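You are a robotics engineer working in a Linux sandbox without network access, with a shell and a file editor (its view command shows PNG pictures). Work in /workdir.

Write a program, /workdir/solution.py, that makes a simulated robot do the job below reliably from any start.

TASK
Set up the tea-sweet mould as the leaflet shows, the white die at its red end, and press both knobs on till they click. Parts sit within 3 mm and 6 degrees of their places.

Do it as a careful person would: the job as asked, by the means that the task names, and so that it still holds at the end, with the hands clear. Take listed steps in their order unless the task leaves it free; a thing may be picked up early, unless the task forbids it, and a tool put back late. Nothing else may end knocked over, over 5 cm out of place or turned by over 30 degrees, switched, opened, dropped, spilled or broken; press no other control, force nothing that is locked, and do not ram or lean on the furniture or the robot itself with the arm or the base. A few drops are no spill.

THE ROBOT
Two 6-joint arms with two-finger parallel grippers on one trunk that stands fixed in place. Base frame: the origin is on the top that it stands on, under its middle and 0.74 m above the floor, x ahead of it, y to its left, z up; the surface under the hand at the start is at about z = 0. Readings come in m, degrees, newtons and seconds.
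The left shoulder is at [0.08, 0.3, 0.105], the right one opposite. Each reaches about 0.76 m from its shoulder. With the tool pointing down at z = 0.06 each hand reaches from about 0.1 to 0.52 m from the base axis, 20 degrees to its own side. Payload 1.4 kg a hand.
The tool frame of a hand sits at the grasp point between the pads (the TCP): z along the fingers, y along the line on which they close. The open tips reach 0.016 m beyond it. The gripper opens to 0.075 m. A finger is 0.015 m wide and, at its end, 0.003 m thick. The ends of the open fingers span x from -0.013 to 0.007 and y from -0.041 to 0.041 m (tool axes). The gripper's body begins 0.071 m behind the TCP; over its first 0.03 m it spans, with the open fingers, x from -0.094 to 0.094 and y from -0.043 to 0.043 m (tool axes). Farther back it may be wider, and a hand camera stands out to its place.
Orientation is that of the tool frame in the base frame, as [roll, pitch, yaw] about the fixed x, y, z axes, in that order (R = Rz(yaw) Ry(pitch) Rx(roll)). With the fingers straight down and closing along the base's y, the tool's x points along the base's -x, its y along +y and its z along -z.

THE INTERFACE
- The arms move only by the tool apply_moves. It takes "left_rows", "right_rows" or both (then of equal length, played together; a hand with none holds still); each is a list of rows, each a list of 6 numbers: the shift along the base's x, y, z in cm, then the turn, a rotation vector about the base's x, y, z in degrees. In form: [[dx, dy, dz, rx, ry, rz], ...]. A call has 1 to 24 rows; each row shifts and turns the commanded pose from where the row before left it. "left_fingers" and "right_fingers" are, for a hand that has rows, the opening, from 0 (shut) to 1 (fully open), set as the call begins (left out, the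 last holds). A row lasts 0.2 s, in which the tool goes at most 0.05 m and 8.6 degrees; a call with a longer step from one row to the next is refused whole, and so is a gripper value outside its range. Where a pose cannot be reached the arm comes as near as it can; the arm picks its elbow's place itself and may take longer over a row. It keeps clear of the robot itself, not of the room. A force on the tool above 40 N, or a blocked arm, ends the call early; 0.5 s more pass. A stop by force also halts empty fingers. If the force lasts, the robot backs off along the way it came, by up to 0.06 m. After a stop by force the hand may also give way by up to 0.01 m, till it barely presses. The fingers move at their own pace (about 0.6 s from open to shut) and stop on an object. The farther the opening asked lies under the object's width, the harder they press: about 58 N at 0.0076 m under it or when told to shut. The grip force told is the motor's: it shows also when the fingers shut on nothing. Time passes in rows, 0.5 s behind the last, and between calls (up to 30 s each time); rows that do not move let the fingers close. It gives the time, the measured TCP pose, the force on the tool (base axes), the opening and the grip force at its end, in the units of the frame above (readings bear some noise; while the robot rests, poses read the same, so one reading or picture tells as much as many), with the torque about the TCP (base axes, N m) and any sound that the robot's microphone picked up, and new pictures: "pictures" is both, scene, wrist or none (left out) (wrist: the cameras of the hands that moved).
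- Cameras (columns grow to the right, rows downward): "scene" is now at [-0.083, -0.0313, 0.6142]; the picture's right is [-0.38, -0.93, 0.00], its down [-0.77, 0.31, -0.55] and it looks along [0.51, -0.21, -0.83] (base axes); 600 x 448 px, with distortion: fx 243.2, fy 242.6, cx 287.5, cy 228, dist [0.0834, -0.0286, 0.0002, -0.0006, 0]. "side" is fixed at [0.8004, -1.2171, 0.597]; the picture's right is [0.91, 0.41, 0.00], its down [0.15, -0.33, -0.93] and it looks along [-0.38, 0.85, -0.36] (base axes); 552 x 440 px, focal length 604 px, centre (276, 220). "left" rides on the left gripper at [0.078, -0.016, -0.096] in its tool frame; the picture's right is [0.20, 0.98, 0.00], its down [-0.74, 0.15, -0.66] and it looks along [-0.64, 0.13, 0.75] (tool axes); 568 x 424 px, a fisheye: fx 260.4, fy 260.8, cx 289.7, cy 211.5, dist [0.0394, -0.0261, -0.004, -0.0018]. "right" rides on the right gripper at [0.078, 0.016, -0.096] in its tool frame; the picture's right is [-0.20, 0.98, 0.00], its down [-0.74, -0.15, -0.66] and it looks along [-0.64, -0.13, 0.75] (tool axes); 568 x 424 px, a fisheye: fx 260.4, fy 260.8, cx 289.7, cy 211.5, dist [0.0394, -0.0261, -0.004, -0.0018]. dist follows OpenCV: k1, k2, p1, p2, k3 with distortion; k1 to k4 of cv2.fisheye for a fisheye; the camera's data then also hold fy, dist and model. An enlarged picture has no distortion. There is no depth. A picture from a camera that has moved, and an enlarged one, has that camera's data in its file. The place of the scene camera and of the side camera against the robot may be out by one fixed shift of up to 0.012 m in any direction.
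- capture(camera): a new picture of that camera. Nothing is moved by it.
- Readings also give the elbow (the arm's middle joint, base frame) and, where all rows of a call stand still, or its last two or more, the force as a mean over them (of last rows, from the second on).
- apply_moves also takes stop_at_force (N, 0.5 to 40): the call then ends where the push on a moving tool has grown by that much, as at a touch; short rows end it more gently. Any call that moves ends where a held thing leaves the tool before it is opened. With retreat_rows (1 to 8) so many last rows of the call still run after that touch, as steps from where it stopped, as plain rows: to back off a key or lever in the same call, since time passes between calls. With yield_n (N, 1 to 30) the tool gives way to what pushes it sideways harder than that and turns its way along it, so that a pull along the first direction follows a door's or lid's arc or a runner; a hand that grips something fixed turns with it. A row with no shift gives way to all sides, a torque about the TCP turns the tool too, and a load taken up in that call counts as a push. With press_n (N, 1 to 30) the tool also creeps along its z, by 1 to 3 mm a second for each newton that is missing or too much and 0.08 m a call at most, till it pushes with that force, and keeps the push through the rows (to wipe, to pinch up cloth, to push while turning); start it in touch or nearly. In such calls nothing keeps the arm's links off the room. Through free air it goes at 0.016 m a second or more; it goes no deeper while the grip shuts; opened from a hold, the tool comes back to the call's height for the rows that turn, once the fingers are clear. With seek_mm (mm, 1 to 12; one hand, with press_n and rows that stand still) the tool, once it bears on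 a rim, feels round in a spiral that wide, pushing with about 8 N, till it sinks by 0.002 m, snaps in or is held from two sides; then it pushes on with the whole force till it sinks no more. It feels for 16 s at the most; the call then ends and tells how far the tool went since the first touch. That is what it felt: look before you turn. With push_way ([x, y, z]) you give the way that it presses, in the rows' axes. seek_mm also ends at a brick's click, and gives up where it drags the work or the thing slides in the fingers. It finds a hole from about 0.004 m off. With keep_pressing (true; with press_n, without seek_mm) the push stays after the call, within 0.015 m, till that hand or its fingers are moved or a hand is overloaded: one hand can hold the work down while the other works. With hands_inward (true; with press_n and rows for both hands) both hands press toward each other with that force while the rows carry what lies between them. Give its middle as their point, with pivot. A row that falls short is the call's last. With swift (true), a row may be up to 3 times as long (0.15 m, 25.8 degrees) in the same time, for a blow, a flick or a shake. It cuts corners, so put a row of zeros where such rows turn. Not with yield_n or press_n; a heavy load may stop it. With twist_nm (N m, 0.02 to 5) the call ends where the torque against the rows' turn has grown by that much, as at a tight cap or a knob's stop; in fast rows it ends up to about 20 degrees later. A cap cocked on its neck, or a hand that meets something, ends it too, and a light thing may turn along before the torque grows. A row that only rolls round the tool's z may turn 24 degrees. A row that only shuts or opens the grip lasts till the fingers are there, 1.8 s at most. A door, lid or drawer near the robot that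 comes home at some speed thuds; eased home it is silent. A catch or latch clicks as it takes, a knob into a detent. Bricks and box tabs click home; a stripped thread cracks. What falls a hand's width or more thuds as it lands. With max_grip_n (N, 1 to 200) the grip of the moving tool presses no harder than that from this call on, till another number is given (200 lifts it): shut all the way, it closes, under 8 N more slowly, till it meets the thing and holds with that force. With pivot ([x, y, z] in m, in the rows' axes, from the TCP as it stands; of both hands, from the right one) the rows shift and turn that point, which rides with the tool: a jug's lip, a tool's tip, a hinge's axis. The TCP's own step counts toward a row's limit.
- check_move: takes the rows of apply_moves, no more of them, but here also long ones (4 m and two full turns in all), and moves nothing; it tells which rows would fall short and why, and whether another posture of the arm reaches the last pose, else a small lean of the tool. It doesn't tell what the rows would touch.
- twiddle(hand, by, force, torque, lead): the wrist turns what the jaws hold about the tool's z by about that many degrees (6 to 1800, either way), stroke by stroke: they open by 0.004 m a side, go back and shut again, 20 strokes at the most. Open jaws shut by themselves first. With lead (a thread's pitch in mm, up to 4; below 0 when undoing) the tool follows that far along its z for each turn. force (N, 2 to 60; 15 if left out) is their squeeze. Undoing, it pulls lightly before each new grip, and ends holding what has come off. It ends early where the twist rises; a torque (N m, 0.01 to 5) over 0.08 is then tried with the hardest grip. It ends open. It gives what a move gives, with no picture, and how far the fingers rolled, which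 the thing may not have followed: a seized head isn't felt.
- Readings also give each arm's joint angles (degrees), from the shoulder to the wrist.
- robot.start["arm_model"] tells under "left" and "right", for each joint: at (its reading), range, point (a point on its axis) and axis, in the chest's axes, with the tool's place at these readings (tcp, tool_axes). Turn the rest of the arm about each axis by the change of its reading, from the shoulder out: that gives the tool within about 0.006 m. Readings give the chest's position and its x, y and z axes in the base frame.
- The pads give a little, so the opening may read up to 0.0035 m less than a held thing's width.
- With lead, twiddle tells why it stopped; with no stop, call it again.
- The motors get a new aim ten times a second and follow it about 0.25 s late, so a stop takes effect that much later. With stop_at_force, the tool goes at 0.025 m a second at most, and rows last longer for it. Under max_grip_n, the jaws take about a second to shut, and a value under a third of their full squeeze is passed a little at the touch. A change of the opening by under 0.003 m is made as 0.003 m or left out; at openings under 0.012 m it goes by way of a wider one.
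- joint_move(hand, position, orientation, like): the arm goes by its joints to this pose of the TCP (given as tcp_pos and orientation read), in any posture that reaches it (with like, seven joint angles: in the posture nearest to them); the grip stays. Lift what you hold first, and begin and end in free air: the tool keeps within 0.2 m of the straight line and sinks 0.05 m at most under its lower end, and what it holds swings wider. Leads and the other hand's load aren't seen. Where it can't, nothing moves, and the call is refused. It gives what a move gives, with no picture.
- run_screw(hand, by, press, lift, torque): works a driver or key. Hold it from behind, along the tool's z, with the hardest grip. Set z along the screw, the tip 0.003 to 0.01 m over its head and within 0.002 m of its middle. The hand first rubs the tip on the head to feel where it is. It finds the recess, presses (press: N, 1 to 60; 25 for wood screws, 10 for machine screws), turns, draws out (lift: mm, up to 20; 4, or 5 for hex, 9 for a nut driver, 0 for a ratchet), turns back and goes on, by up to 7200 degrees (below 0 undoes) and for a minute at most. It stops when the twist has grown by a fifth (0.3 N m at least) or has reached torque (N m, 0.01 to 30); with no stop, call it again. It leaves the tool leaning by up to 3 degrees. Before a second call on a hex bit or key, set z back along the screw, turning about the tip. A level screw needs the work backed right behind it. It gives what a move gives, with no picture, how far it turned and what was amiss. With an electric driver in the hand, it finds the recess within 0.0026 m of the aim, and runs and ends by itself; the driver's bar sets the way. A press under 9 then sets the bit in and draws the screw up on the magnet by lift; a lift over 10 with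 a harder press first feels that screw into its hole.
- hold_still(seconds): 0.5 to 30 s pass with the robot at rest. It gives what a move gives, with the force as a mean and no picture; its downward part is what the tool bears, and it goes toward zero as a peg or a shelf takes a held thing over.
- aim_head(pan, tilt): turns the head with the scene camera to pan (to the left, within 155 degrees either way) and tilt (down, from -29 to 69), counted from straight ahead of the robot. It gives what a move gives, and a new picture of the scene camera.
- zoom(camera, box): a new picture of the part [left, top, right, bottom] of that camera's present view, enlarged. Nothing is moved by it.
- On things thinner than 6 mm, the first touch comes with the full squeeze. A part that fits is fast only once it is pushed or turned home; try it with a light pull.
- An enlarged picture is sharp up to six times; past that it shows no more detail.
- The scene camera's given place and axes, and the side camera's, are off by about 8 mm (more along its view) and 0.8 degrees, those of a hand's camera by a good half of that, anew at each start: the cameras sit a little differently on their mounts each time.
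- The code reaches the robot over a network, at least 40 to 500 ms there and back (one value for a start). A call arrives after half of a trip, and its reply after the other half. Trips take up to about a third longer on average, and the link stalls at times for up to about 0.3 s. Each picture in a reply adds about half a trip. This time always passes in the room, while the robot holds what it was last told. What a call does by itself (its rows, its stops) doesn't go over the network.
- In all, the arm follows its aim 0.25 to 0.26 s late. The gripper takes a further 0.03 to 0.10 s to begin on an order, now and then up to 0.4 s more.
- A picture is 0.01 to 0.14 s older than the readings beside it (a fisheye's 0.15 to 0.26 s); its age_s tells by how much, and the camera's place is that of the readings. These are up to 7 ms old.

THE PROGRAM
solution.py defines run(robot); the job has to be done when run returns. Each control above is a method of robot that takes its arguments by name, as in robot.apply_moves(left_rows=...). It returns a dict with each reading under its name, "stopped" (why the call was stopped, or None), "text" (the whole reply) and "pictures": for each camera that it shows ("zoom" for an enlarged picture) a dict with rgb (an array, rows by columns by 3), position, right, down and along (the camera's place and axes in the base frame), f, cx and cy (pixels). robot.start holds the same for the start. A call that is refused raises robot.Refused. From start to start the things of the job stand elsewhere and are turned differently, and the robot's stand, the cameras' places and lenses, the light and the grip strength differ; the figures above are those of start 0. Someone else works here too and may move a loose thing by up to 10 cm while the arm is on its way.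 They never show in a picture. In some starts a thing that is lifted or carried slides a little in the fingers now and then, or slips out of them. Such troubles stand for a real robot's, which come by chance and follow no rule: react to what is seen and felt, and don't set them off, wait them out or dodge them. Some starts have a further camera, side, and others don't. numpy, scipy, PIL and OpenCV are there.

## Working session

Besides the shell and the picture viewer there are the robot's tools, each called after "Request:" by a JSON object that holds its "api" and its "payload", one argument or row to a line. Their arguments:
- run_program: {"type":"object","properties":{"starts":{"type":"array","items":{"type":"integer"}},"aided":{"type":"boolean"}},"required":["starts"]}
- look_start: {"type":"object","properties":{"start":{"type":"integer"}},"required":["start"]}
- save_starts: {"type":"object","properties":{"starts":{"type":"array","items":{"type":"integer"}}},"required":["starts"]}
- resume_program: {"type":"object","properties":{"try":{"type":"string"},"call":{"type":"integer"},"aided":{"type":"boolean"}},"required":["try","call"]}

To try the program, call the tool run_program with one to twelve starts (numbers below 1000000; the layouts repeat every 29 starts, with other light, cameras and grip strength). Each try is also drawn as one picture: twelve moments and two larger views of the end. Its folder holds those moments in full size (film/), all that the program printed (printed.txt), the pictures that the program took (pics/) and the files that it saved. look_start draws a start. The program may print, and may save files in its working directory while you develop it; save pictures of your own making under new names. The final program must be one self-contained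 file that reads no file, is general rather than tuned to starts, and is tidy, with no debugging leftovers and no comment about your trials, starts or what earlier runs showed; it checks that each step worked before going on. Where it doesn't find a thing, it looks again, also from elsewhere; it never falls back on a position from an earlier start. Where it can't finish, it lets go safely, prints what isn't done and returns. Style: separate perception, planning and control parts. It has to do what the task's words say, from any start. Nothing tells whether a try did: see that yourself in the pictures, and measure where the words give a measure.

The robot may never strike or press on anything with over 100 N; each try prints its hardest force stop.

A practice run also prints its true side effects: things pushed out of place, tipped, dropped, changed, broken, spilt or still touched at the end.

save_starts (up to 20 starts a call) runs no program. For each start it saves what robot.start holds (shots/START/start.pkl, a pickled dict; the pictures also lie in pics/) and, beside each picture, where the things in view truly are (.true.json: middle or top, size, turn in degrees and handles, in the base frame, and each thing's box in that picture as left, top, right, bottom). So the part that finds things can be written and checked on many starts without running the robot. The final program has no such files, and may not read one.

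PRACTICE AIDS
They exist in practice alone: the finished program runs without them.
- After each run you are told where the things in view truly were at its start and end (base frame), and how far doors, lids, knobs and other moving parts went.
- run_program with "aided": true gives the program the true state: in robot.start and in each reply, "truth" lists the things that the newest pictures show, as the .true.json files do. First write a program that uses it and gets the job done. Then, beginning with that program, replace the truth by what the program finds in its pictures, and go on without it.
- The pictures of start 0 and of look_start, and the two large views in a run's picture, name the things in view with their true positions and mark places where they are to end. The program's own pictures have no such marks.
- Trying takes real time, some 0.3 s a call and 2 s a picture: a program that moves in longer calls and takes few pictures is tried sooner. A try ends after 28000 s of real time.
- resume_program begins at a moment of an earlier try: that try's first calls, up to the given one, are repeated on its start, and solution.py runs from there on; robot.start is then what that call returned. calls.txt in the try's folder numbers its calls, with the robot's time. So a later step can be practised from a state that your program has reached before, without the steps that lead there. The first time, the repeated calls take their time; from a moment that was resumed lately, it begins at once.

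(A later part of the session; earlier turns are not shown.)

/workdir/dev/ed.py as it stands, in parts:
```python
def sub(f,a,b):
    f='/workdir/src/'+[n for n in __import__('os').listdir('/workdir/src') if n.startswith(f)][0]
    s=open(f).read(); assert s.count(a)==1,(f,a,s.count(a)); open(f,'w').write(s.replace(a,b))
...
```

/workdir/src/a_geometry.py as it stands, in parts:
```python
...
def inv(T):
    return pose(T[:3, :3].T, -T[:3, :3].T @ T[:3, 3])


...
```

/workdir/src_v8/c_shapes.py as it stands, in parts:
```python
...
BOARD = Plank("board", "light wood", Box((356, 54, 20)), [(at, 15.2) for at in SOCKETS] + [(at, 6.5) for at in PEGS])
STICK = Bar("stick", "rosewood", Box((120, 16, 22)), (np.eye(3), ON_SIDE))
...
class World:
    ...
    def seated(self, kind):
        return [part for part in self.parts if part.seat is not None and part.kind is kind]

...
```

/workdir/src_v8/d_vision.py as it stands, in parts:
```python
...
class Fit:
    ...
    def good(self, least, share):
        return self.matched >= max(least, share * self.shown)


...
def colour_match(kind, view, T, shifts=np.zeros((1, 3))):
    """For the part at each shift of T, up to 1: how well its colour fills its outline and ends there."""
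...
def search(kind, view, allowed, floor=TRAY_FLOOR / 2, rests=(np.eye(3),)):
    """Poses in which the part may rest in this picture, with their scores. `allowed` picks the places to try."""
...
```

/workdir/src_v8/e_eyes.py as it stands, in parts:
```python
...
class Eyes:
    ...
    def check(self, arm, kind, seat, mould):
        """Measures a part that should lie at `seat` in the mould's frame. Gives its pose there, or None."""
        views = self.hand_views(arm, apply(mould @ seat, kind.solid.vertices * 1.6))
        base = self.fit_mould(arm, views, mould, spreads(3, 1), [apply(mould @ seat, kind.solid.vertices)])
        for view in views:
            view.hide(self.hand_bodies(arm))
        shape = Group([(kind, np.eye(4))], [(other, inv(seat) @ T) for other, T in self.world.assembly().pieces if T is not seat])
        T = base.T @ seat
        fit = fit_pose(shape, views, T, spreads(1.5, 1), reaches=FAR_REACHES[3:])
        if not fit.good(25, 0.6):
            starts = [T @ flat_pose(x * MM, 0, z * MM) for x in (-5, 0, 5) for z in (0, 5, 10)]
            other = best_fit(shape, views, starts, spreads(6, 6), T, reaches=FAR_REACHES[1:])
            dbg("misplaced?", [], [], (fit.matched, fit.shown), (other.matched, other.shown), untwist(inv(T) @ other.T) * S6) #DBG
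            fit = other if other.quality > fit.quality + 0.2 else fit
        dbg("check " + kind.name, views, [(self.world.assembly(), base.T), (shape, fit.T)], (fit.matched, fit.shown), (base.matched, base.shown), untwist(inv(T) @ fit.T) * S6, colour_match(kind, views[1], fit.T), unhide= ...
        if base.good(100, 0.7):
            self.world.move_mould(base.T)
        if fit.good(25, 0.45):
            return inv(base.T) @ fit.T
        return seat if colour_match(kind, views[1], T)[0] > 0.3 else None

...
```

```bash
cd /workdir; cat src/d_vision.py; cat dev/q18.py; cat dev/q12.py; cat dev/sumr.py
```

```text
# =====================================================================================================
# Perception
# =====================================================================================================

# The shades of each colour against the table's: log(red / green), log(blue / green), their spread, and the
# range of log brightness. The further shades are those of shadow, sheen and mirrored wood.
COLOURS = {
    "white": [(0.06, -0.02, 0.03, -0.5, 0.8), (0.14, -0.08, 0.035, -0.8, -0.1)],
    "black": [(0.06, 0.04, 0.06, -4.0, -0.65), (0.2, -0.08, 0.06, -4.0, -1.4), (0.33, -0.25, 0.08, -4.0, -1.75)],
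    "blue": [(-0.30, 0.46, 0.16, -1.8, 0.2)],
    "green": [(-0.28, -0.26, 0.11, -1.4, 0.3)],
    "pink": [(0.40, 0.09, 0.08, -0.6, 0.5), (0.5, 0.02, 0.06, -1.0, -0.3)],
    "yellow": [(0.20, -0.95, 0.15, -1.2, 0.4)],
    "rosewood": [(0.56, -0.19, 0.09, -2.5, -0.8), (0.7, -0.42, 0.09, -2.6, -1.5), (0.42, -0.08, 0.05, -1.4, -0.7),
                 (0.31, -0.03, 0.04, -1.0, -0.5), (0.22, 0.0, 0.035, -0.7, -0.1)],
    "table": [(0.0, 0.0, 0.028, -0.7, 0.3)],
    "tray wood": [(0.35, -0.30, 0.05, -1.6, -0.55), (0.26, -0.2, 0.04, -1.1, -0.4)],
    "mould wood": [(0.34, -0.44, 0.06, -1.3, 0.3)],
    "light wood": [(0.22, -0.37, 0.06, -1.1, 0.4)],
    "red": [(1.1, -0.05, 0.25, -0.9, 0.2)],
}
PART_COLOURS = (*DIE_ORDER, "rosewood")


class View:
    """One picture, with the camera's pose T in the base frame."""

    def __init__(self, picture, T=None):
        self.T = camera_pose(picture) if T is None else T
        self.focal = np.array([picture["f"], picture.get("fy", picture["f"])])
        self.centre = np.array([picture["cx"], picture["cy"]]) - 0.5
        self.model, self.dist = picture.get("model"), picture.get("dist")
        self.image = cv2.GaussianBlur(picture["rgb"].astype(np.float32), (0, 0), 0.7) + 4
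        self.size = np.array(self.image.shape[1::-1])
        self.blind = cv2.dilate((self.image.max(2) < 14).astype(np.uint8), np.ones((15, 15))) * (self.model == "fisheye")
        self.hidden = self.blind.copy()
        self.table = None
        self._odds, self._shares = None, {}

    @property
    def eye(self):
        return self.T[:3, 3]

    def project(self, points):
        x, y, z = np.moveaxis(apply(inv(self.T), points), -1, 0)
        k = self.dist
        if self.model == "fisheye":
            r = np.hypot(x, y) + 1e-12
            angle = np.arctan2(r, z)
            scale = angle * np.polyval([*k[::-1], 1], np.minimum(angle, 1.3) ** 2) / r
        else:
            scale = 1 / np.maximum(z, 2e-3)
            if self.model == "radial":
                scale *= np.polyval([k[1], k[0], 1], np.minimum((x * x + y * y) * scale ** 2, 2.0))
        return np.stack([x * scale, y * scale], -1) * self.focal + self.centre

    def rays(self, pixels):
        flat = (np.asarray(pixels, float) - self.centre) / self.focal
        seen = np.linalg.norm(flat, axis=-1, keepdims=True) + 1e-12
        true, k = seen, self.dist
        for _ in range(6 if self.model else 0):
            terms = [*k[::-1], 1] if self.model == "fisheye" else [k[1], k[0], 1]
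            true = seen / np.polyval(terms, np.minimum(true, 1.3) ** 2)
        angle = true if self.model == "fisheye" else np.arctan(true)
        return np.concatenate([flat / seen * np.sin(angle), np.cos(angle)], -1) @ self.T[:3, :3].T

    def on_plane(self, pixels, z):
        rays = self.rays(pixels)
        return self.eye + rays * ((z - self.eye[2]) / np.minimum(rays[..., 2:], -1e-3))

    def lookup(self, image, pixels):
        x, y = np.moveaxis(np.clip(np.rint(pixels), 0, self.size - 1).astype(int), -1, 0)
        return image[y, x]

    def shows(self, pixels):
        return ((pixels > 3) & (pixels < self.size - 4)).all(-1) & (self.lookup(self.hidden, pixels) == 0)

    def hide(self, bodies):
        """Marks what these convex bodies cover, instead of what was marked before."""
        covered = np.zeros_like(self.blind)
        for vertices in bodies:
            if ((vertices - self.eye) @ self.T[:3, 2]).max() > 0.02:
                polygon = self.project(outline(vertices, self.eye, 60)[0])
                cv2.fillPoly(covered, [np.clip(polygon, -2e4, 2e4).round().astype(np.int32)], 1)
        self.hidden = self.blind | cv2.dilate(covered, np.ones((2 * int(self.focal[0] / 200) + 3,) * 2))

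    def tints(self):
        red, green, blue = np.moveaxis(cv2.GaussianBlur(self.image, (0, 0), 0.6), -1, 0)
        return np.log(np.dstack([red / green, blue / green, (red + green + blue) / 3]))

    def balance(self, known=None):
        """Takes the table's colour as the reference for all others; `known` is from this camera's last picture."""
        grid = np.stack(np.meshgrid(np.arange(0.1, 0.55, 0.005), np.arange(-0.6, 0.35, 0.005), 0.0), -1).reshape(-1, 3)
        pixels = self.project(grid)
        tints = self.lookup(self.tints(), pixels[self.shows(pixels)])
        self.table = np.array([-0.07, -0.01, 5.0]) if known is None else known
        for width in (0.2, 0.08, 0.04) if known is None else (0.04,):
            near = (np.linalg.norm(tints[:, :2] - self.table[:2], axis=1) < width) & (tints[:, 2] > self.table[2] - 0.8)
            if near.sum() > 150:
                self.table = np.r_[np.median(tints[near, :2], axis=0), np.percentile(tints[near, 2], 65)]
        return self.table

    def share(self, colour):
        """For each pixel, from 0 to 1, how surely it has this colour."""
        if self._odds is None:
            a, b, light = np.moveaxis(self.tints() - self.table.astype(np.float32), -1, 0)

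            def odds(a0, b0, spread, darkest, lightest):
                miss = ((a - a0) ** 2 + (b - b0) ** 2) / spread ** 2 + ((light - np.clip(light, darkest, lightest)) / 0.1) ** 2
                return np.square(np.square(6 / (6 + miss)))

            self._odds = {name: np.max([odds(*shade) for shade in shades], axis=0) for name, shades in COLOURS.items()}
        if colour not in self._shares:
            rivals = sum(odds * (0.3 if name in PART_COLOURS and colour in PART_COLOURS else 1)
                         for name, odds in self._odds.items() if name != colour)
            self._shares[colour] = self._odds[colour] / (self._odds[colour] + rivals + 0.002)
        return self._shares[colour]


def project_edges(view, T, shape):
    """The shape's edge points that the view shows: base-frame points, pixels and outward normals in the picture."""
    points, tangents = shape.edges(apply(inv(T), view.eye))
    points = apply(T, points)
    pixels = view.project(points)
    along = unit(view.project(points + tangents @ T[:3, :3].T * 1e-4) - pixels)
    shown = view.shows(pixels)
    return points[shown], pixels[shown], np.c_[along[:, 1], -along[:, 0]][shown]


def find_edges(view, pixels, normals, reach, colour):
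    """How far along each normal the picture's edge lies, and how clear it is. With a colour, that has to end there."""
    steps = np.arange(-np.ceil(reach) - 3, np.ceil(reach) + 3.1, 0.5)

    def profile(image):
        lines = [(pixels + side * normals[:, ::-1] * (1, -1))[:, None] + steps[:, None] * normals[:, None]
                 for side in (-1.2, 0, 1.2)]
        return sum(cv2.remap(image, at.astype(np.float32), None, cv2.INTER_LINEAR, borderMode=cv2.BORDER_REPLICATE)
                   for at in lines) / 3

    values = profile(view.image)
    slope = np.linalg.norm(values[:, 2:] - values[:, :-2], axis=2)
    before, here, after = slope[:, 4:-6], slope[:, 5:-5], slope[:, 6:-4]
    clear = np.minimum(here / (values[:, 6:-6].mean(2) + 30) / 0.1, 1) * ((here >= before) & (here > after))
    if colour:
        share = profile(view.share(colour))
        inner, outer = share[:, :-12] + share[:, 2:-10], share[:, 12:] + share[:, 10:-2]
        clear = clear * np.clip((inner - outer) * 0.7 + 0.3, 0.15, 1)
    best = (clear * (1 + 0.002 * here) * np.exp(-0.5 * (steps[6:-6] / reach) ** 2)).argmax(1)
    a, b, c, clear = (column[np.arange(len(best)), best] for column in (before, here, after, clear))
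    return steps[6:-6][best] + 0.25 * np.clip((a - c) / (a - 2 * b + c - 1e-6), -2, 2), clear


@dataclass
class Fit:
    T: np.ndarray
    information: np.ndarray     # about a shift and a turn of the shape's origin, in base axes
    matched: int                # edge points that lie on an edge of the picture
    shown: int
    quality: float              # up to 1; it counts clear edges for more than faint ones

    def good(self, least, share):
        return self.matched >= max(least, share * self.shown)


def fit_pose(shape, views, start, spread, prior=None, axes=None, reaches=(7, 5, 3, 2, 1.2, 0.8, 0.8)):
    """Moves a shape until its edges lie on the pictures' edges.

    `spread` tells how far it may be from `prior`: three shifts and three turns, along and about the
    frame `axes` (base axes at the shape's origin, if left out). `reaches` are search ranges in mm.
    """
    T, prior = start, start if prior is None else prior
    axes = pose(p=prior[:3, 3]) if axes is None else axes
    stiffness = np.diag(np.asarray(spread, float) ** -2)
    for reach in reaches:
        rows, misses, weights, scales = [np.zeros((0, 6))], [[]], [[]], [[]]
        for view in views:
            points, pixels, normals = project_edges(view, T, shape)
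            if len(points) == 0:
                continue
            slopes = np.stack([((view.project(points + step) - pixels) * normals).sum(1) for step in np.eye(3) * 1e-5], 1) / 1e-5
            span = np.clip(reach * MM * np.median(np.linalg.norm(slopes, axis=1)), 2, 30)
            miss, clear = find_edges(view, pixels, normals, span, shape.colour if shape.solid_colour and reach >= 2 else None)
            rows.append(np.c_[slopes, np.cross(points - axes[:3, 3], slopes)] @ np.kron(np.eye(2), axes[:3, :3]))
            misses.append(miss), weights.append(clear * (clear > 0.08)), scales.append(np.full(len(miss), span / 3.5))
        J, miss, weight, scale = np.vstack(rows), *map(np.concatenate, (misses, weights, scales))
        offset, step = untwist(inv(axes) @ T @ inv(prior) @ axes), np.zeros(6)
        for widen in (3, 2, 1, 1, 1):
            w = weight / (1 + ((miss - J @ step) / (scale * widen)) ** 2) / np.maximum(scale * 2, 0.8) ** 2
            step = np.linalg.solve(J.T * w @ J + stiffness, J.T * w @ miss - stiffness @ offset)
        T = axes @ twist(step) @ inv(axes) @ T
    to_base = np.kron(np.eye(2), axes[:3, :3])
    to_base[:3, 3:] = np.cross(axes[:3, :3].T, T[:3, 3] - axes[:3, 3]).T
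    J = J @ np.linalg.inv(to_base)
    matched = (abs(miss - J @ to_base @ step) < 1.6 * scale) & (weight > 0.15)
    return Fit(T, J.T * w @ J, int(matched.sum()), len(miss), np.sqrt(weight[matched]).sum() / (len(miss) + 15))


def turned_guesses(shape, view, T, span, count=4):
    """The likeliest poses of a shape if the camera looks up to `span` degrees off its given direction."""
    points, _, normals = project_edges(view, T, shape)
    if len(points) < 20:
        return [T]
    light = np.log(view.image + 30)
    across, down = cv2.Sobel(light, -1, 1, 0) / 8, cv2.Sobel(light, -1, 0, 1) / 8
    slopes = [np.linalg.norm(across * np.cos(a) + down * np.sin(a), axis=2) for a in np.arange(8) * np.pi / 8]
    evidence = np.dstack([cv2.GaussianBlur(np.minimum(slope, 0.06), (0, 0), view.focal[0] / 130) for slope in slopes])
    evidence = (evidence - 0.7 * evidence.mean(2, keepdims=True)) * (view.hidden == 0)[..., None]
    bins = np.rint(np.arctan2(normals[:, 1], normals[:, 0]) / np.pi * 8).astype(int) % 8
    pans, rolls = np.arange(-span, span + 0.1, 0.7), np.arange(-span, span + 0.1, 1.5)
    turns = np.radians(list(itertools.product(pans, pans, rolls)))
    moves = [view.T @ pose(rot(turn)) @ inv(view.T) for turn in turns]
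    scores = np.array([view.lookup(evidence, view.project(apply(move, points)))[np.arange(len(bins)), bins].mean()
                       for move in moves])
    guesses = []
    for _ in range(count):
        best = scores.argmax()
        guesses.append(moves[best] @ T)
        scores[np.linalg.norm(turns - turns[best], axis=1) < 3 * DEG] = -1
    return guesses


def colour_match(kind, view, T, shifts=np.zeros((1, 3))):
    """For the part at each shift of T, up to 1: how well its colour fills its outline and ends there."""
    share = view.share(kind.colour)
    means = []
    for probes, least in zip(kind.probes(apply(inv(T), view.eye)), (0.75, 0.6)):
        pixels = view.project(apply(T, probes) + shifts[:, None])
        shown = view.shows(pixels)
        means.append((view.lookup(share, pixels) * shown).sum(1) / np.maximum(shown.sum(1), least * len(probes)))
    return means[0] * (1 - means[1]) ** 1.5


def relief(view, face):
    """How much fine detail the middle of a face with this pose shows, or None if it is not well in view."""
    steps = np.arange(-12, 12.1, 0.4) * MM
    grid = np.stack(np.meshgrid(steps, steps, 0.0), -1)[:, :, 0]
    pixels, middle = view.project(apply(face, grid)), np.linalg.norm(grid, axis=2) < 7 * MM
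    if unit(apply(inv(face), view.eye))[2] < 0.35 or view.shows(pixels[middle]).mean() < 0.9:
        return None
    light = np.log(view.lookup(cv2.GaussianBlur(view.image.mean(2), (0, 0), 1.0), pixels) + 60)
    return np.percentile(abs(cv2.GaussianBlur(light, (0, 0), 0.8) - cv2.GaussianBlur(light, (0, 0), 2))[middle], 85)


def search(kind, view, allowed, floor=TRAY_FLOOR / 2, rests=(np.eye(3),)):
    """Poses in which the part may rest in this picture, with their scores. `allowed` picks the places to try."""
    mask = ((view.share(kind.colour) > 0.5) & (view.hidden == 0)).astype(np.uint8)
    count, labels, stats, _ = cv2.connectedComponentsWithStats(cv2.morphologyEx(mask, cv2.MORPH_OPEN, np.ones((2, 2))))
    size = np.ptp(kind.solid.vertices, axis=0)
    pitch, yaw_step = (3 * MM, 15 * DEG) if kind.round else (4 * MM, 6 * DEG) if kind is STICK else (10 * MM, 4 * DEG)
    found = []
    for label in np.flatnonzero(stats[1:, 4] > 25) + 1:
        pixels = np.argwhere(labels == label)[:, ::-1]
        for rest in rests:
            height = floor + kind.depth(rest)
            if kind is LEAFLET:
                spots = view.on_plane(pixels, 0.02) * (1, 1, 0)
            else:
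                spots = view.on_plane(pixels, height)
            spots = np.unique(np.round(spots[allowed(spots), :2] / pitch), axis=0) * pitch
            if len(spots) * pitch ** 2 < 0.3 * size[0] * size[1]:
                continue
            spots = spots[::len(spots) // 1500 + 1]
            middle = spots.mean(0)
            shifts = np.c_[spots - middle, np.zeros(len(spots))]
            spin = 1e-9 if kind.round and upright(rest) else 2 * np.pi if kind is LEAFLET else np.pi
            poses = [flat_pose(*middle, height, yaw) @ pose(rest) for yaw in np.arange(0, spin, yaw_step)]
            scores = np.array([colour_match(kind, view, T, shifts) for T in poses])
            for _ in range(2):
                turn, spot = np.unravel_index(scores.argmax(), scores.shape)
                if scores[turn, spot] > 0.25:
                    found.append((scores[turn, spot], shifted(poses[turn], shifts[spot])))
                scores[:, np.linalg.norm(shifts - shifts[spot], axis=1) < size[1] * 1.3] = 0
    return sorted(found, key=lambda hit: -hit[0])

"""check() on pictures of empty seats."""
exec(open('/workdir/dev/st.py').read())
import re,glob
STATE['out']='v/q18'; STATE['save']=False
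class Still:
    def __init__(s,run,L,i): s.run,s.L,s.i=run,L,i
    def capture(s,camera): return with_rgb(s.run,s.i-1,s.L[s.i-1][2])
    def zoom(s,**k): return with_rgb(s.run,s.i,s.L[s.i][2])
for run in sys.argv[1:]:
    txt=open(f'runs/{run}/dbg.txt').read()
    for n,name in re.findall(r'\[(\d+) \d+s\] check (.*?):',txt):
        n=int(n)
        try: j,left,L=job_at(run,n)
        except ValueError: continue
        if not left or left[0].kind in (STICK,BOARD,KNOB): continue
        hand=L[n-1][1]['camera']; arm=[a for a in j.arms if a.hand==hand][0]; j.eyes.robot=Still(run,L,n)
        st=left[0]; r=j.eyes.check(arm,st.kind,st.seat,j.world.mould); print('   ->',run,st.title,r is not None)
exec(open('/workdir/dev/st.py').read())
import glob,re
rows=[]
for d in sorted(glob.glob('runs/01[68]_*')+glob.glob('runs/02[0-9]_*')):
    run=d[5:]
    try: L=read_log(run); job,_,_=job_at(run)
    except Exception as e: continue
    if 'truth' not in L[0][2] or L[0][2]['t']>1: continue
    txt=open(d+'/dbg.txt').read(); slides=re.findall(r'slide: (\S+)',txt); checks=re.findall(r'check stick: .*?\[\s*(\S+)',txt); cen=re.findall(r'centre: (\S+)',txt)
    T=L[-1][2].get('truth',[]); b=[t for t in T if 'mould base' in t['name']]
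    if not b: continue
    b=b[0]; M=job.world.mould; out=[]
    for p in job.world.seated(STICK):
        ss=[t for t in T if 'stick' in t['name']]
        if not ss: continue
        t=min(ss,key=lambda t:np.linalg.norm(np.array(t['centre'])-p.T[:3,3])); ax=p.T[:3,0]; a=np.radians(b['yaw']); n=np.array([-np.sin(a),np.cos(a),0]); n*=np.sign(n@ax)
        yaw=yaw_of(M)-np.arctan2(*(job.arms[0].model.stand[1::-1,0]))*0
        tr=(np.array(t['centre'])-b['centre'])@n*1000; me=(p.seat[:3,3]*(0,1,0))@p.seat[:3,0]*1000; out.append((round(tr,1),round(me,1))); rows.append((tr,me))
    print(run,out,'slides',slides,'checks',checks[:2],'centre',cen)
r=np.array(rows); print(r.mean(0),r.std(0),np.std(r[:,0]-r[:,1]),np.corrcoef(r.T))
"""sumr.py NNN: one line per try of a batch."""
import sys,glob,re,os
for d in sorted(glob.glob(f'/workdir/runs/{sys.argv[1]}_start*'),key=lambda d:int(d.split('start')[1])):
    s=int(d.split('start')[1]); P=[l.strip() for l in open(d+'/printed.txt')] if os.path.exists(d+'/printed.txt') else []
    t=open(d+'/dbg.txt').read() if os.path.exists(d+'/dbg.txt') else ''
    print(s,'L%d'%(s%29),(re.findall(r'\[(\d+ \d+s)\]',t) or [''])[-1],'followed',t.count('followed:'),'2nd',t.count('second descent'),'|',' / '.join(p.replace('Trouble: ','')[:110] for p in P))
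```

```bash
cd /workdir; python - <<'E'
import glob,re
import numpy as np
res={}
for f in sorted(glob.glob('runs/0[123]*/dbg.txt')):
    L=open(f).read().splitlines()
    for i,l in enumerate(L):
        m=re.search(r'\] check (.*?): \((\d+), (\d+)\).*\[\s*([\d.]+)\]\s*$',l)
        if m:
            nxt=L[i+1] if i+1<len(L) else ''
            k=m.group(1)+(' slide' if 'slide:' in nxt else '')
            res.setdefault(k,[]).append((float(m.group(4)),round(int(m.group(2))/max(1,int(m.group(3))),2),f.split('/')[1]))
for k,v in res.items():
    v.sort(); print(k,len(v),v[:5])
E
```

```text
stick 148 [(0.14, 1.0, '020_start203'), (0.14, 1.0, '020_start203'), (0.14, 1.0, '020_start203'), (0.15, 1.0, '020_start203'), (0.15, 1.0, '020_start203')]
white die 53 [(0.34, 0.93, '021_start257'), (0.41, 0.93, '016_start158'), (0.43, 0.9, '016_start148'), (0.45, 0.92, '021_start235'), (0.47, 0.89, '021_start250')]
yellow die 53 [(0.69, 0.97, '018_start174'), (0.71, 0.97, '013_start58'), (0.73, 0.95, '021_start254'), (0.74, 0.97, '016_start163'), (0.75, 0.93, '016_start171')]
green die 50 [(0.58, 0.89, '016_start153'), (0.62, 0.97, '021_start250'), (0.66, 0.91, '015_start137'), (0.67, 0.92, '018_start182'), (0.68, 0.92, '016_start171')]
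pink die 49 [(0.64, 0.93, '018_start186'), (0.64, 0.95, '021_start234'), (0.64, 0.95, '021_start252'), (0.65, 0.93, '016_start164'), (0.66, 0.89, '016_start148')]
blue die 47 [(0.65, 0.77, '021_start255'), (0.71, 0.96, '019_start205'), (0.72, 0.95, '013_start64'), (0.73, 0.91, '016_start158'), (0.73, 0.93, '021_start234')]
black die 47 [(0.42, 0.87, '016_start158'), (0.46, 0.91, '016_start152'), (0.47, 0.88, '021_start233'), (0.48, 0.9, '018_start180'), (0.49, 0.84, '018_start186')]
board 45 [(0.36, 0.92, '016_start163'), (0.37, 0.92, '015_start137'), (0.4, 0.97, '016_start171'), (0.4, 0.98, '021_start250'), (0.45, 0.96, '016_start148')]
knob 16 [(0.7, 0.97, '015_start126'), (0.75, 0.91, '013_start41'), (0.75, 0.96, '015_start121'), (0.76, 0.96, '013_start60'), (0.79, 0.96, '015_start131')]
stick slide 25 [(0.13, 0.97, '021_start235'), (0.15, 1.0, '021_start252'), (0.16, 1.0, '021_start235'), (0.19, 0.96, '020_start213'), (0.19, 0.96, '021_start257')]
```

```bash
cd /workdir; python - <<'E'
import glob,re
import numpy as np
res={}
for f in sorted(glob.glob('runs/0[123]*/dbg.txt')):
    L=open(f).read().splitlines(); board=False
    for i,l in enumerate(L):
        if 'check board' in l: board=True
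        m=re.search(r'\] check (stick): \((\d+), (\d+)\).*\[\s*([\d.]+)\]\s*$',l)
        if m:
            nxt=L[i+1] if i+1<len(L) else ''
            k='under' if board or 'slide:' in nxt or 'resume' in l else 'fresh'
            res.setdefault(k,[]).append((float(m.group(4)),round(int(m.group(2))/max(1,int(m.group(3))),2),f.split('/')[1]))
for k,v in res.items():
    v.sort(); print(k,len(v),v[:22])
E
grep -h "check stick" -A1 runs/020_start203/dbg.txt | head -20
```

```text
fresh 132 [(0.27, 0.67, '016_start148'), (0.36, 0.86, '016_start171'), (0.45, 0.76, '021_start235'), (0.49, 0.82, '024_start294'), (0.59, 0.82, '016_start171'), (0.66, 0.77, '015_start125'), (0.7, 0.87, '015_start137'), (0.73, 0.84, '018_start182'), (0.75, 0.79, '024_start265'), (0.75, 0.84, '024_start294'), (0.77, 0.84, '015_start125'), (0.81, 0.87, '021_start250'), (0.82, 0.89, '016_start163'), (0.85, 0.83, '015_start137'), (0.85, 0.91, '012_start0'), (0.86, 0.86, '033_start266'), (0.87, 0.81, '024_start265'), (0.87, 0.93, '025_start266'), (0.89, 0.87, '018_start186'), (0.89, 0.87, '020_start208'), (0.89, 0.91, '013_start60'), (0.89, 0.91, '015_start117')]
under 41 [(0.13, 0.97, '021_start235'), (0.14, 1.0, '020_start203'), (0.14, 1.0, '020_start203'), (0.14, 1.0, '020_start203'), (0.15, 1.0, '020_start203'), (0.15, 1.0, '020_start203'), (0.15, 1.0, '020_start203'), (0.15, 1.0, '020_start203'), (0.15, 1.0, '020_start203'), (0.15, 1.0, '020_start203'), (0.15, 1.0, '020_start203'), (0.15, 1.0, '020_start203'), (0.15, 1.0, '020_start203'), (0.15, 1.0, '020_start203'), (0.15, 1.0, '020_start203'), (0.15, 1.0, '020_start203'), (0.15, 1.0, '020_start203'), (0.15, 1.0, '021_start252'), (0.16, 1.0, '021_start235'), (0.19, 0.96, '020_start213'), (0.19, 0.96, '021_start257'), (0.19, 0.98, '021_start234')]
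[95 168s] check stick: (142, 152) (669, 716) [-0.3  -0.54 -2.4   0.62 -1.14  0.06] [0.9]
[95 168s] checkpoint: 10
--
[154 277s] check stick: (119, 150) (444, 528) [-0.6  -0.59 -0.29  0.12  0.29 -0.38] [0.92]
[154 277s] checkpoint: 9
--
[728 1535s] check stick: (36, 36) (238, 249) [ 0.39 -0.04 -0.28  0.12  0.1  -0.2 ] [0.15]
[728 1535s] MISHAP: Mishap('a stick cannot be made out under the board')
--
[742 1548s] check stick: (35, 35) (248, 257) [ 0.29  0.11 -0.3   0.07  0.04 -0.38] [0.15]
[742 1548s] MISHAP: Mishap('a stick cannot be made out under the board')
--
[756 1561s] check stick: (35, 35) (246, 254) [ 0.43  0.14 -0.31  0.11  0.05 -0.39] [0.14]
[756 1561s] MISHAP: Mishap('a stick cannot be made out under the board')
--
[770 1574s] check stick: (37, 37) (238, 251) [ 0.38  0.08 -0.43  0.13  0.09 -0.41] [0.15]
[770 1574s] MISHAP: Mishap('a stick cannot be made out under the board')
--
[784 1587s] check stick: (37, 37) (235, 247) [ 0.3   0.1  -0.35  0.07  0.05 -0.39] [0.15]
[784 1587s] MISHAP: Mishap('a stick cannot be made out under the board')
```

```bash
cd /workdir; cat dev/ed.py; cat > /tmp/e.py <<'E'
from ed import *
sub('e_','''        if fit.good(25, 0.45):
            return inv(base.T) @ fit.T
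''','''        in_shade = kind is STICK and self.world.seated(BOARD)
        if fit.good(25, 0.45) and colour_match(kind, views[1], fit.T)[0] > (0.06 if in_shade else 0.17):
            return inv(base.T) @ fit.T
''')
E
cd dev; PYTHONPATH=. python /tmp/e.py; cd ..; : > dev/stop.txt; : > dev/drop.txt; rm -f dev/peek.txt dev/resume.txt; python build.py; cp -r src src_v9; cat src/c_shapes.py
```

```text
def sub(f,a,b):
    f='/workdir/src/'+[n for n in __import__('os').listdir('/workdir/src') if n.startswith(f)][0]
    s=open(f).read(); assert s.count(a)==1,(f,a,s.count(a)); open(f,'w').write(s.replace(a,b))
def cut(f,a,b,new):
    f='/workdir/src/'+[n for n in __import__('os').listdir('/workdir/src') if n.startswith(f)][0]
    s=open(f).read(); assert s.count(a)==1,(f,a,s.count(a)); i=s.index(a); j=s.index(b,i+1) if b else len(s); open(f,'w').write(s[:i]+new+s[j:])
2374 lines

class Box:
    def __init__(self, size, centre=(0, 0, 0)):
        self.half, self.centre = np.array(size) * MM / 2, np.array(centre) * MM
        self.vertices = self.centre + self.half * list(itertools.product((-1, 1), repeat=3))

    def distance(self, points):
        d = abs(points - self.centre) - self.half
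        return np.linalg.norm(np.maximum(d, 0), axis=-1) + np.minimum(d.max(-1), 0)


class Cylinder:
    """An upright turned body, from (radius, height) pairs. Distances are to the plain cylinder around it."""

    def __init__(self, *profile):
        radii, heights = np.array(profile).T * MM
        self.half, self.centre = np.array((radii.max(), np.ptp(heights) / 2)), UP * (heights.max() + heights.min()) / 2
        self.vertices = np.vstack([circle((0, 0, z), radius, 48)[0] for radius, z in profile])

    def distance(self, points):
        p = points - self.centre
        d = np.stack([np.hypot(p[..., 0], p[..., 1]), abs(p[..., 2])], -1) - self.half
        return np.linalg.norm(np.maximum(d, 0), axis=-1) + np.minimum(d.max(-1), 0)


class Hull:
    def __init__(self, vertices):
        self.vertices = np.array(vertices) * MM
        self.planes = ConvexHull(self.vertices).equations

    def distance(self, points):
        return (points @ self.planes[:, :3].T + self.planes[:, 3]).max(-1)


def line(a, b, count):
    """Points and tangents of a straight edge that is given in mm."""
    a, b = np.array(a) * MM, np.array(b) * MM
    return a + (np.arange(count)[:, None] + 0.5) / count * (b - a), np.tile(unit(b - a), (count, 1))


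def circle(centre, radius, count):
    """Points and tangents of a level rim that is given in mm."""
    a = (np.arange(count) + 0.5) / count * 2 * np.pi
    return (centre + radius * np.c_[np.cos(a), np.sin(a), 0 * a]) * MM, np.c_[-np.sin(a), np.cos(a), 0 * a]


def joined(edges):
    return tuple(map(np.vstack, zip(*edges)))


def outline(vertices, eye, count):
    """Points and tangents along the silhouette of a convex body, clockwise as the eye sees it."""
    rays = vertices - eye
    along = unit(unit(rays).mean(0))
    right = unit(np.cross(along, X if abs(along[0]) < 0.9 else Y))
    flat = rays @ np.c_[right, np.cross(along, right)] / np.maximum(rays @ along, 1e-3)[:, None]
    ring = cv2.convexHull((flat * 1000).astype(np.float32), returnPoints=False).ravel()
    corners = vertices[np.r_[ring, ring[0]]]
    run = np.r_[0, np.cumsum(np.linalg.norm(np.diff(unit(corners - eye), axis=0), axis=1))]
    at = (np.arange(count) + 0.5) / count * run[-1]
    points = np.stack([np.interp(at, run, column) for column in corners.T], -1)
    return points, unit(np.diff(corners, axis=0)[np.searchsorted(run, at) - 1])


def skin(vertices, spacing):
    """Points that cover the surface of a convex body."""
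    points = []
    for corners in vertices[ConvexHull(vertices).simplices]:
        n = int(np.ptp(corners, axis=0).max() / spacing * 2) + 1
        points.append(np.array([(i, j, n - i - j) for i in range(n + 1) for j in range(n + 1 - i)]) @ corners / n)
    points = np.vstack([vertices] + points)
    return points[np.unique(np.round(points / spacing), axis=0, return_index=True)[1]]


# =====================================================================================================
# The parts, as the leaflet shows them, and the hand (sizes in mm)
# =====================================================================================================

DIE_ORDER = ("white", "yellow", "green", "pink", "blue", "black")
SOCKETS = (-105, -63, -21, 21, 63, 105)
GROOVES = (-135, 135)
PEGS = (-160, 160)
MOULD_TOP, SOCKET_DEPTH, GROOVE_DEPTH, PEG_TOP = 28, 11, 6, 76
TRAY_FLOOR = 7 * MM
ON_SIDE, ON_HEAD = rot(X * np.pi / 2), rot(X * np.pi)


class Kind:
    """A convex part with its origin in its middle. It may rest in any of the attitudes `rests`."""

    solid_colour = True

    def __init__(self, name, colour, solid, rests=(np.eye(3),)):
        self.name, self.colour, self.solid, self.rests = name, colour, solid, rests
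        self.round = isinstance(solid, Cylinder)
        self.width = np.ptp(solid.vertices[:, 1])
        self.skin = skin(solid.vertices, max(7 * MM, self.width / 6))
        self.turns = [flat_pose(0, 0, 0, yaw) for yaw in np.radians(np.arange(0, 360, 15 if self.round else 180))]

    def depth(self, R):
        """How far the part reaches below its origin in this attitude."""
        return -(self.solid.vertices @ R[2, :3]).min()

    def at_rest(self, T):
        """The pose made square with the table."""
        if lying(T):
            return flat_pose(*T[:3, 3], np.arctan2(T[0, 2], -T[1, 2])) @ pose(ON_SIDE)
        if self.round:
            return pose(None if upright(T) else ON_HEAD, T[:3, 3])
        return flat_pose(*T[:3, 3], yaw_of(T))

    def attitudes(self, T):
        """Poses at the place of T in all the ways that the part may have come to rest."""
        place = flat_pose(*T[:3, 3], yaw_of(T))
        return [place @ turn @ pose(rest) for rest in self.rests for turn in (self.turns[::2] if lying(rest) else self.turns[:1])]

    def edges(self, eye):
        return outline(self.solid.vertices, eye, 90)

    def probes(self, eye):
        """Points that show the part's colour, and points just beside it that do not."""
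        points, tangents = outline(self.solid.vertices, eye, 28)
        outward = unit(np.cross(tangents, points - eye))
        return np.vstack([points - outward * 3 * MM, points[::2] * 0.4]), points + outward * 4 * MM


class Bar(Kind):
    """A glossy square bar. A face that is seen at a glancing angle only mirrors what lies around it."""

    def edges(self, eye):
        half, corners = self.solid.half, self.solid.vertices
        seen = (abs(eye) - half) / np.linalg.norm(eye) > 0.2
        return outline(corners[((corners * eye > 0) & seen).any(1) | ~seen.any()], eye, 90)


class Die(Kind):
    """A flower die. Its flower is on its upper face, which has a sharp rim."""

    FACE = 18.85

    def __init__(self, colour):
        solid = Cylinder((13, -self.FACE), (14, 1.4 - self.FACE), (14, self.FACE - 2.8), (12, self.FACE))
        super().__init__(colour + " die", colour, solid, (np.eye(3), ON_SIDE))

    def edges(self, eye):
        points, tangents = circle((0, 0, self.FACE), 12, 44)
        near = (points[:, :2] @ unit(eye[:2]) > 2 * MM) & (eye[2] > (self.FACE + 8) * MM)
        return joined([super().edges(eye), (points[near], tangents[near])])


class Plank(Kind):
    """A long piece of wood that is known by its top face and the holes in it."""

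    solid_colour = False

    def __init__(self, name, colour, solid, holes):
        super().__init__(name, colour, solid)
        self.holes = holes
        self.x, self.y = solid.half[:2] / MM
        self.bottom, self.top = solid.vertices[[0, -1], 2] / MM

    def long_edges(self, y):
        return [line((-self.x, y, self.top), (self.x, y, self.top), 56)]

    def edge_list(self, eye):
        x, y = self.x, self.y
        edges = [circle((at, 0, self.top), radius, int(12 + radius)) for at, radius in self.holes]
        for s in (-1, 1):
            edges += self.long_edges(s * y) + [line((s * x, -y, self.top), (s * x, y, self.top), 14)]
            if s * eye[1] > (y + 25) * MM:
                edges.append(line((-x, s * y, self.bottom), (x, s * y, self.bottom), 36))
            if s * eye[0] > (x + 25) * MM:
                edges.append(line((s * x, -y, self.bottom), (s * x, y, self.bottom), 10))
        return edges

    def edges(self, eye):
        return joined(self.edge_list(eye))

    def probes(self, eye):
        x, y = self.x - 18, self.y - 6
        inside = [line((-x, s * y, self.top), (x, s * y, self.top), 16)[0] for s in (-1, 1)]
        points, tangents = outline(self.solid.vertices, eye, 48)
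        return np.vstack(inside), points + unit(np.cross(tangents, points - eye)) * 7 * MM


class Mould(Plank):
    """The base. Its origin is on the table, and its red end is at -x."""

    def __init__(self):
        super().__init__("mould", "mould wood", Box((380.3, 79.8, 25.2), (0, 0, MOULD_TOP - 12.6)),
                         [(at, 14.36) for at in SOCKETS])

    def long_edges(self, y):
        spans = ((-self.x, -144, 8), (-126, 126, 40), (144, self.x, 8))
        return [line((a, y, self.top), (b, y, self.top), count) for a, b, count in spans]

    def edge_list(self, eye):
        across = [at + side for at in GROOVES for side in (-8.8, 8.8)] + [15.7 - self.x]
        return super().edge_list(eye) + [line((x, -self.y, self.top), (x, self.y, self.top), 14) for x in across]


class Leaflet(Kind):
    """The leaflet on its stand. Its origin is the middle of its lower edge, and it leans towards +y."""

    FACE = np.array([(-210, 0, 1), (210, 0, 1), (210, 149, 264), (-210, 149, 264)])

    def __init__(self):
        super().__init__("leaflet", "white", Hull([*self.FACE, (-210, 193, 0), (210, 193, 0)]))

    def edges(self, eye):
        return outline(self.FACE * MM, eye, 120)

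    def probes(self, eye):
        middle = self.FACE.mean(0) * MM
        rim = self.edges(eye)[0][::2] - middle
        return middle + np.vstack([rim * 0.92, rim[::3] * 0.5]), middle + rim * 1.08


class Mast(Kind):
    """The foot of the mast that bears the robot's head. It is known by the dark square block on it."""

    solid_colour = False
    POLE = Hull(np.vstack([circle((0, 0, 110), 32, 12)[0], circle((0, 0, 80), 32, 12)[0], circle((-160, 0, 550), 20, 12)[0]]) / MM)

    def __init__(self):
        super().__init__("mast", None, Cylinder((50, 0), (50, 80)))

    def edges(self, eye):
        return joined([line((34, -27, 80), (34, 27, 80), 20)] + [line((-27, y, 80), (27, y, 80), 20) for y in (-34, 34)])


MAST = Mast()
MOULD = Mould()
LEAFLET = Leaflet()
PEG = Kind("peg", "brass", Cylinder((6, MOULD_TOP), (6, PEG_TOP - 3), (4, PEG_TOP)))
BOARD = Plank("board", "light wood", Box((356, 54, 20)), [(at, 15.2) for at in SOCKETS] + [(at, 6.5) for at in PEGS])
STICK = Bar("stick", "rosewood", Box((120, 16, 22)), (np.eye(3), ON_SIDE))
KNOB = Kind("knob", "rosewood", Cylinder((13, -13), (13, 8.5), (10.85, 11.3), (9.15, 13)), (np.eye(3), ON_SIDE))
DIES = [Die(colour) for colour in DIE_ORDER]


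class Group:
    """Pieces, each a kind and its pose, as one shape. They hide each other, and `screens` hide them too."""

    solid_colour = False
    SIGHT = np.array([1.5, 3, 5, 8, 12, 17, 23, 30, 38, 47, 58, 70, 85]) * MM

    def __init__(self, pieces, screens=()):
        self.pieces, self.screens = pieces, screens
        self.known = []

    def edges(self, eye):
        for near, edges in self.known:
            if np.linalg.norm(near - eye) < 4 * MM:
                return edges
        self.known.append((eye, joined(self.free_edges(piece, eye) for piece in self.pieces)))
        return self.known[-1][1]

    def free_edges(self, piece, eye):
        kind, T = piece
        points, tangents = kind.edges(apply(inv(T), eye))
        points, tangents = apply(T, points), tangents @ T[:3, :3].T
        for other in (*self.pieces, *self.screens):
            if other is not piece:
                sight = points[:, None] + unit(eye - points)[:, None] * self.SIGHT[:, None]
                free = (other[0].solid.distance(apply(inv(other[1]), sight)) > 0.4 * MM + 0.03 * self.SIGHT).all(1)
                points, tangents = points[free], tangents[free]
        return points, tangents


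MAX_OPENING = 75 * MM


class Hand:
    """The gripper at a given opening, in the tool frame."""

    solid_colour = False
    PAD = 10 * MM       # how far beyond the tool's origin a part is gripped
    TIP = np.array([(7, 0, 16), (-5.5, 0, 16), (7, 2.6, 16), (-5.5, 2.6, 16),
                    (7, 0, -12), (7, 7, -12), (-29, 0, -12), (-29, 7, -12)]) * MM
    ROOT = np.array([(7, 0, -12), (7, 7, -12), (-29, 0, -12), (-29, 7, -12), (-54, 1, -39), (-54, 19, -39),
                     (7, 2, -52), (7, 25, -52), (-54, 2, -52), (-54, 25, -52)]) * MM
    SLIDE = Box((102, 28, 19), (-43, 14, -61.5)).vertices
    PALM = Box((102, 96, 26), (-43, 0, -76)).vertices
    MOTOR = Cylinder((32, -188), (32, -88)).vertices - X * 44.5 * MM
    CAMERA = Box((30, 56, 30), (91, 0, -108)).vertices
    BRACKET = Box((90, 40, 24), (35, 0, -116)).vertices
    RIDGES = (((6.1, 2.2, 14), (6.1, 6.3, -9)), ((6.3, 7.5, -14), (6.4, 15.8, -34)),
              ((-5.5, -0.6, 14), (-27.2, 0.1, -10)), ((-30.5, 0.4, -14), (-46.9, 1.6, -32)))
    FINGER_SKIN = np.vstack([skin(TIP, 4 * MM), skin(ROOT, 7 * MM), skin(SLIDE, 16 * MM)])
    BODY_SKIN = np.vstack([skin(body, 16 * MM) for body in (PALM, MOTOR, CAMERA, BRACKET)])

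    def __init__(self, opening):
        self.opening = opening

    def on_side(self, points, side):
        return (points + Y * self.opening / 2) * (1, side, 1)

    def bodies(self, sides=(-1, 1)):
        """The convex pieces that the hand's camera sees, with the fingers on these sides."""
        return ([self.on_side(piece, side) for piece in (self.TIP, self.ROOT) for side in sides]
                + [self.on_side(self.SLIDE, side) for side in (-1, 1)] + [self.PALM])

    def skin(self):
        return np.vstack([self.on_side(self.FINGER_SKIN, side) for side in (-1, 1)] + [self.BODY_SKIN])

    def edges(self, eye):
        points, tangents = joined(line(a, b, 11) for a, b in self.RIDGES)
        return np.vstack([self.on_side(points, side) for side in (-1, 1)]), np.vstack([tangents * (1, -1, 1), tangents])


@dataclass
class Step:
    kind: Kind
    seat: np.ndarray    # the part's final pose in the mould's frame
    entry: float        # how far above its seat it first meets its hole or peg
    title: str


def leaflet_steps():
    def step(kind, along, bottom, entry, title, yaw=0.0):
        return Step(kind, flat_pose(along * MM, 0, bottom * MM + kind.depth(np.eye(3)), yaw), entry * MM, title)

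    ends = ("red", "plain")
    board = MOULD_TOP - GROOVE_DEPTH + 22
    return ([step(STICK, at, MOULD_TOP - GROOVE_DEPTH, GROOVE_DEPTH, f"rest stick at the {end} end", np.pi / 2)
             for at, end in zip(GROOVES, ends)]
            + [step(die, at, MOULD_TOP - SOCKET_DEPTH, SOCKET_DEPTH, die.name) for die, at in zip(DIES, SOCKETS)]
            + [step(BOARD, 0, board, PEG_TOP - board, "six-hole board")]
            + [step(KNOB, at, board + 20, PEG_TOP - board - 20, f"knob at the {end} end") for at, end in zip(PEGS, ends)])


@dataclass(eq=False)
class Part:
    kind: Kind
    T: np.ndarray = None        # where it was last seen; None while it is in a hand or lost
    seat: np.ndarray = None     # its pose in the mould's frame, once it is there

    def bodies(self):
        return [] if self.T is None else [apply(self.T, self.kind.solid.vertices)]


@dataclass
class Load:
    part: Part
    hold: np.ndarray            # the tool's pose in the part's frame


class Mishap(Exception):
    """Something did not go as planned."""


class World:
    """What is known of the table."""

    def __init__(self, steps):
        self.mould = self.leaflet = None
        self.mast = np.eye(4)
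        self.parts = [Part(step.kind) for step in steps]

    def move_mould(self, T):
        self.mould = levelled(T)
        for part in self.parts:
            if part.seat is not None:
                part.T = self.mould @ part.seat

    def settle(self, part, seat):
        part.seat, part.T = seat, self.mould @ seat

    def fulfils(self, step):
        return any(gap(part.seat, step.seat) < 20 * MM for part in self.seated(step.kind))

    def assembly(self):
        """The mould with all that sits in it, in the mould's frame."""
        return Group([(MOULD, np.eye(4))] + [(PEG, flat_pose(at * MM, 0)) for at in PEGS]
                     + [(part.kind, part.seat) for part in self.parts if part.seat is not None])

    def floors(self):
        """The heights of the table, the mould and, once it is on, the board."""
        return [0.0, MOULD_TOP * MM] + [part.T[2, 3] + BOARD.top * MM for part in self.seated(BOARD)]

    def floor_at(self, points):
        x, y = abs(apply(inv(self.mould), points).T[:2] / MM)
        level = sum((x < plank.x) & (y < plank.y) for plank in (MOULD, BOARD)[:len(self.floors()) - 1])
        return np.array(self.floors())[level]

    def seated(self, kind):
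        return [part for part in self.parts if part.seat is not None and part.kind is kind]

    def loose(self, kind=None):
        return [part for part in self.parts if part.seat is None and kind in (None, part.kind)]
```

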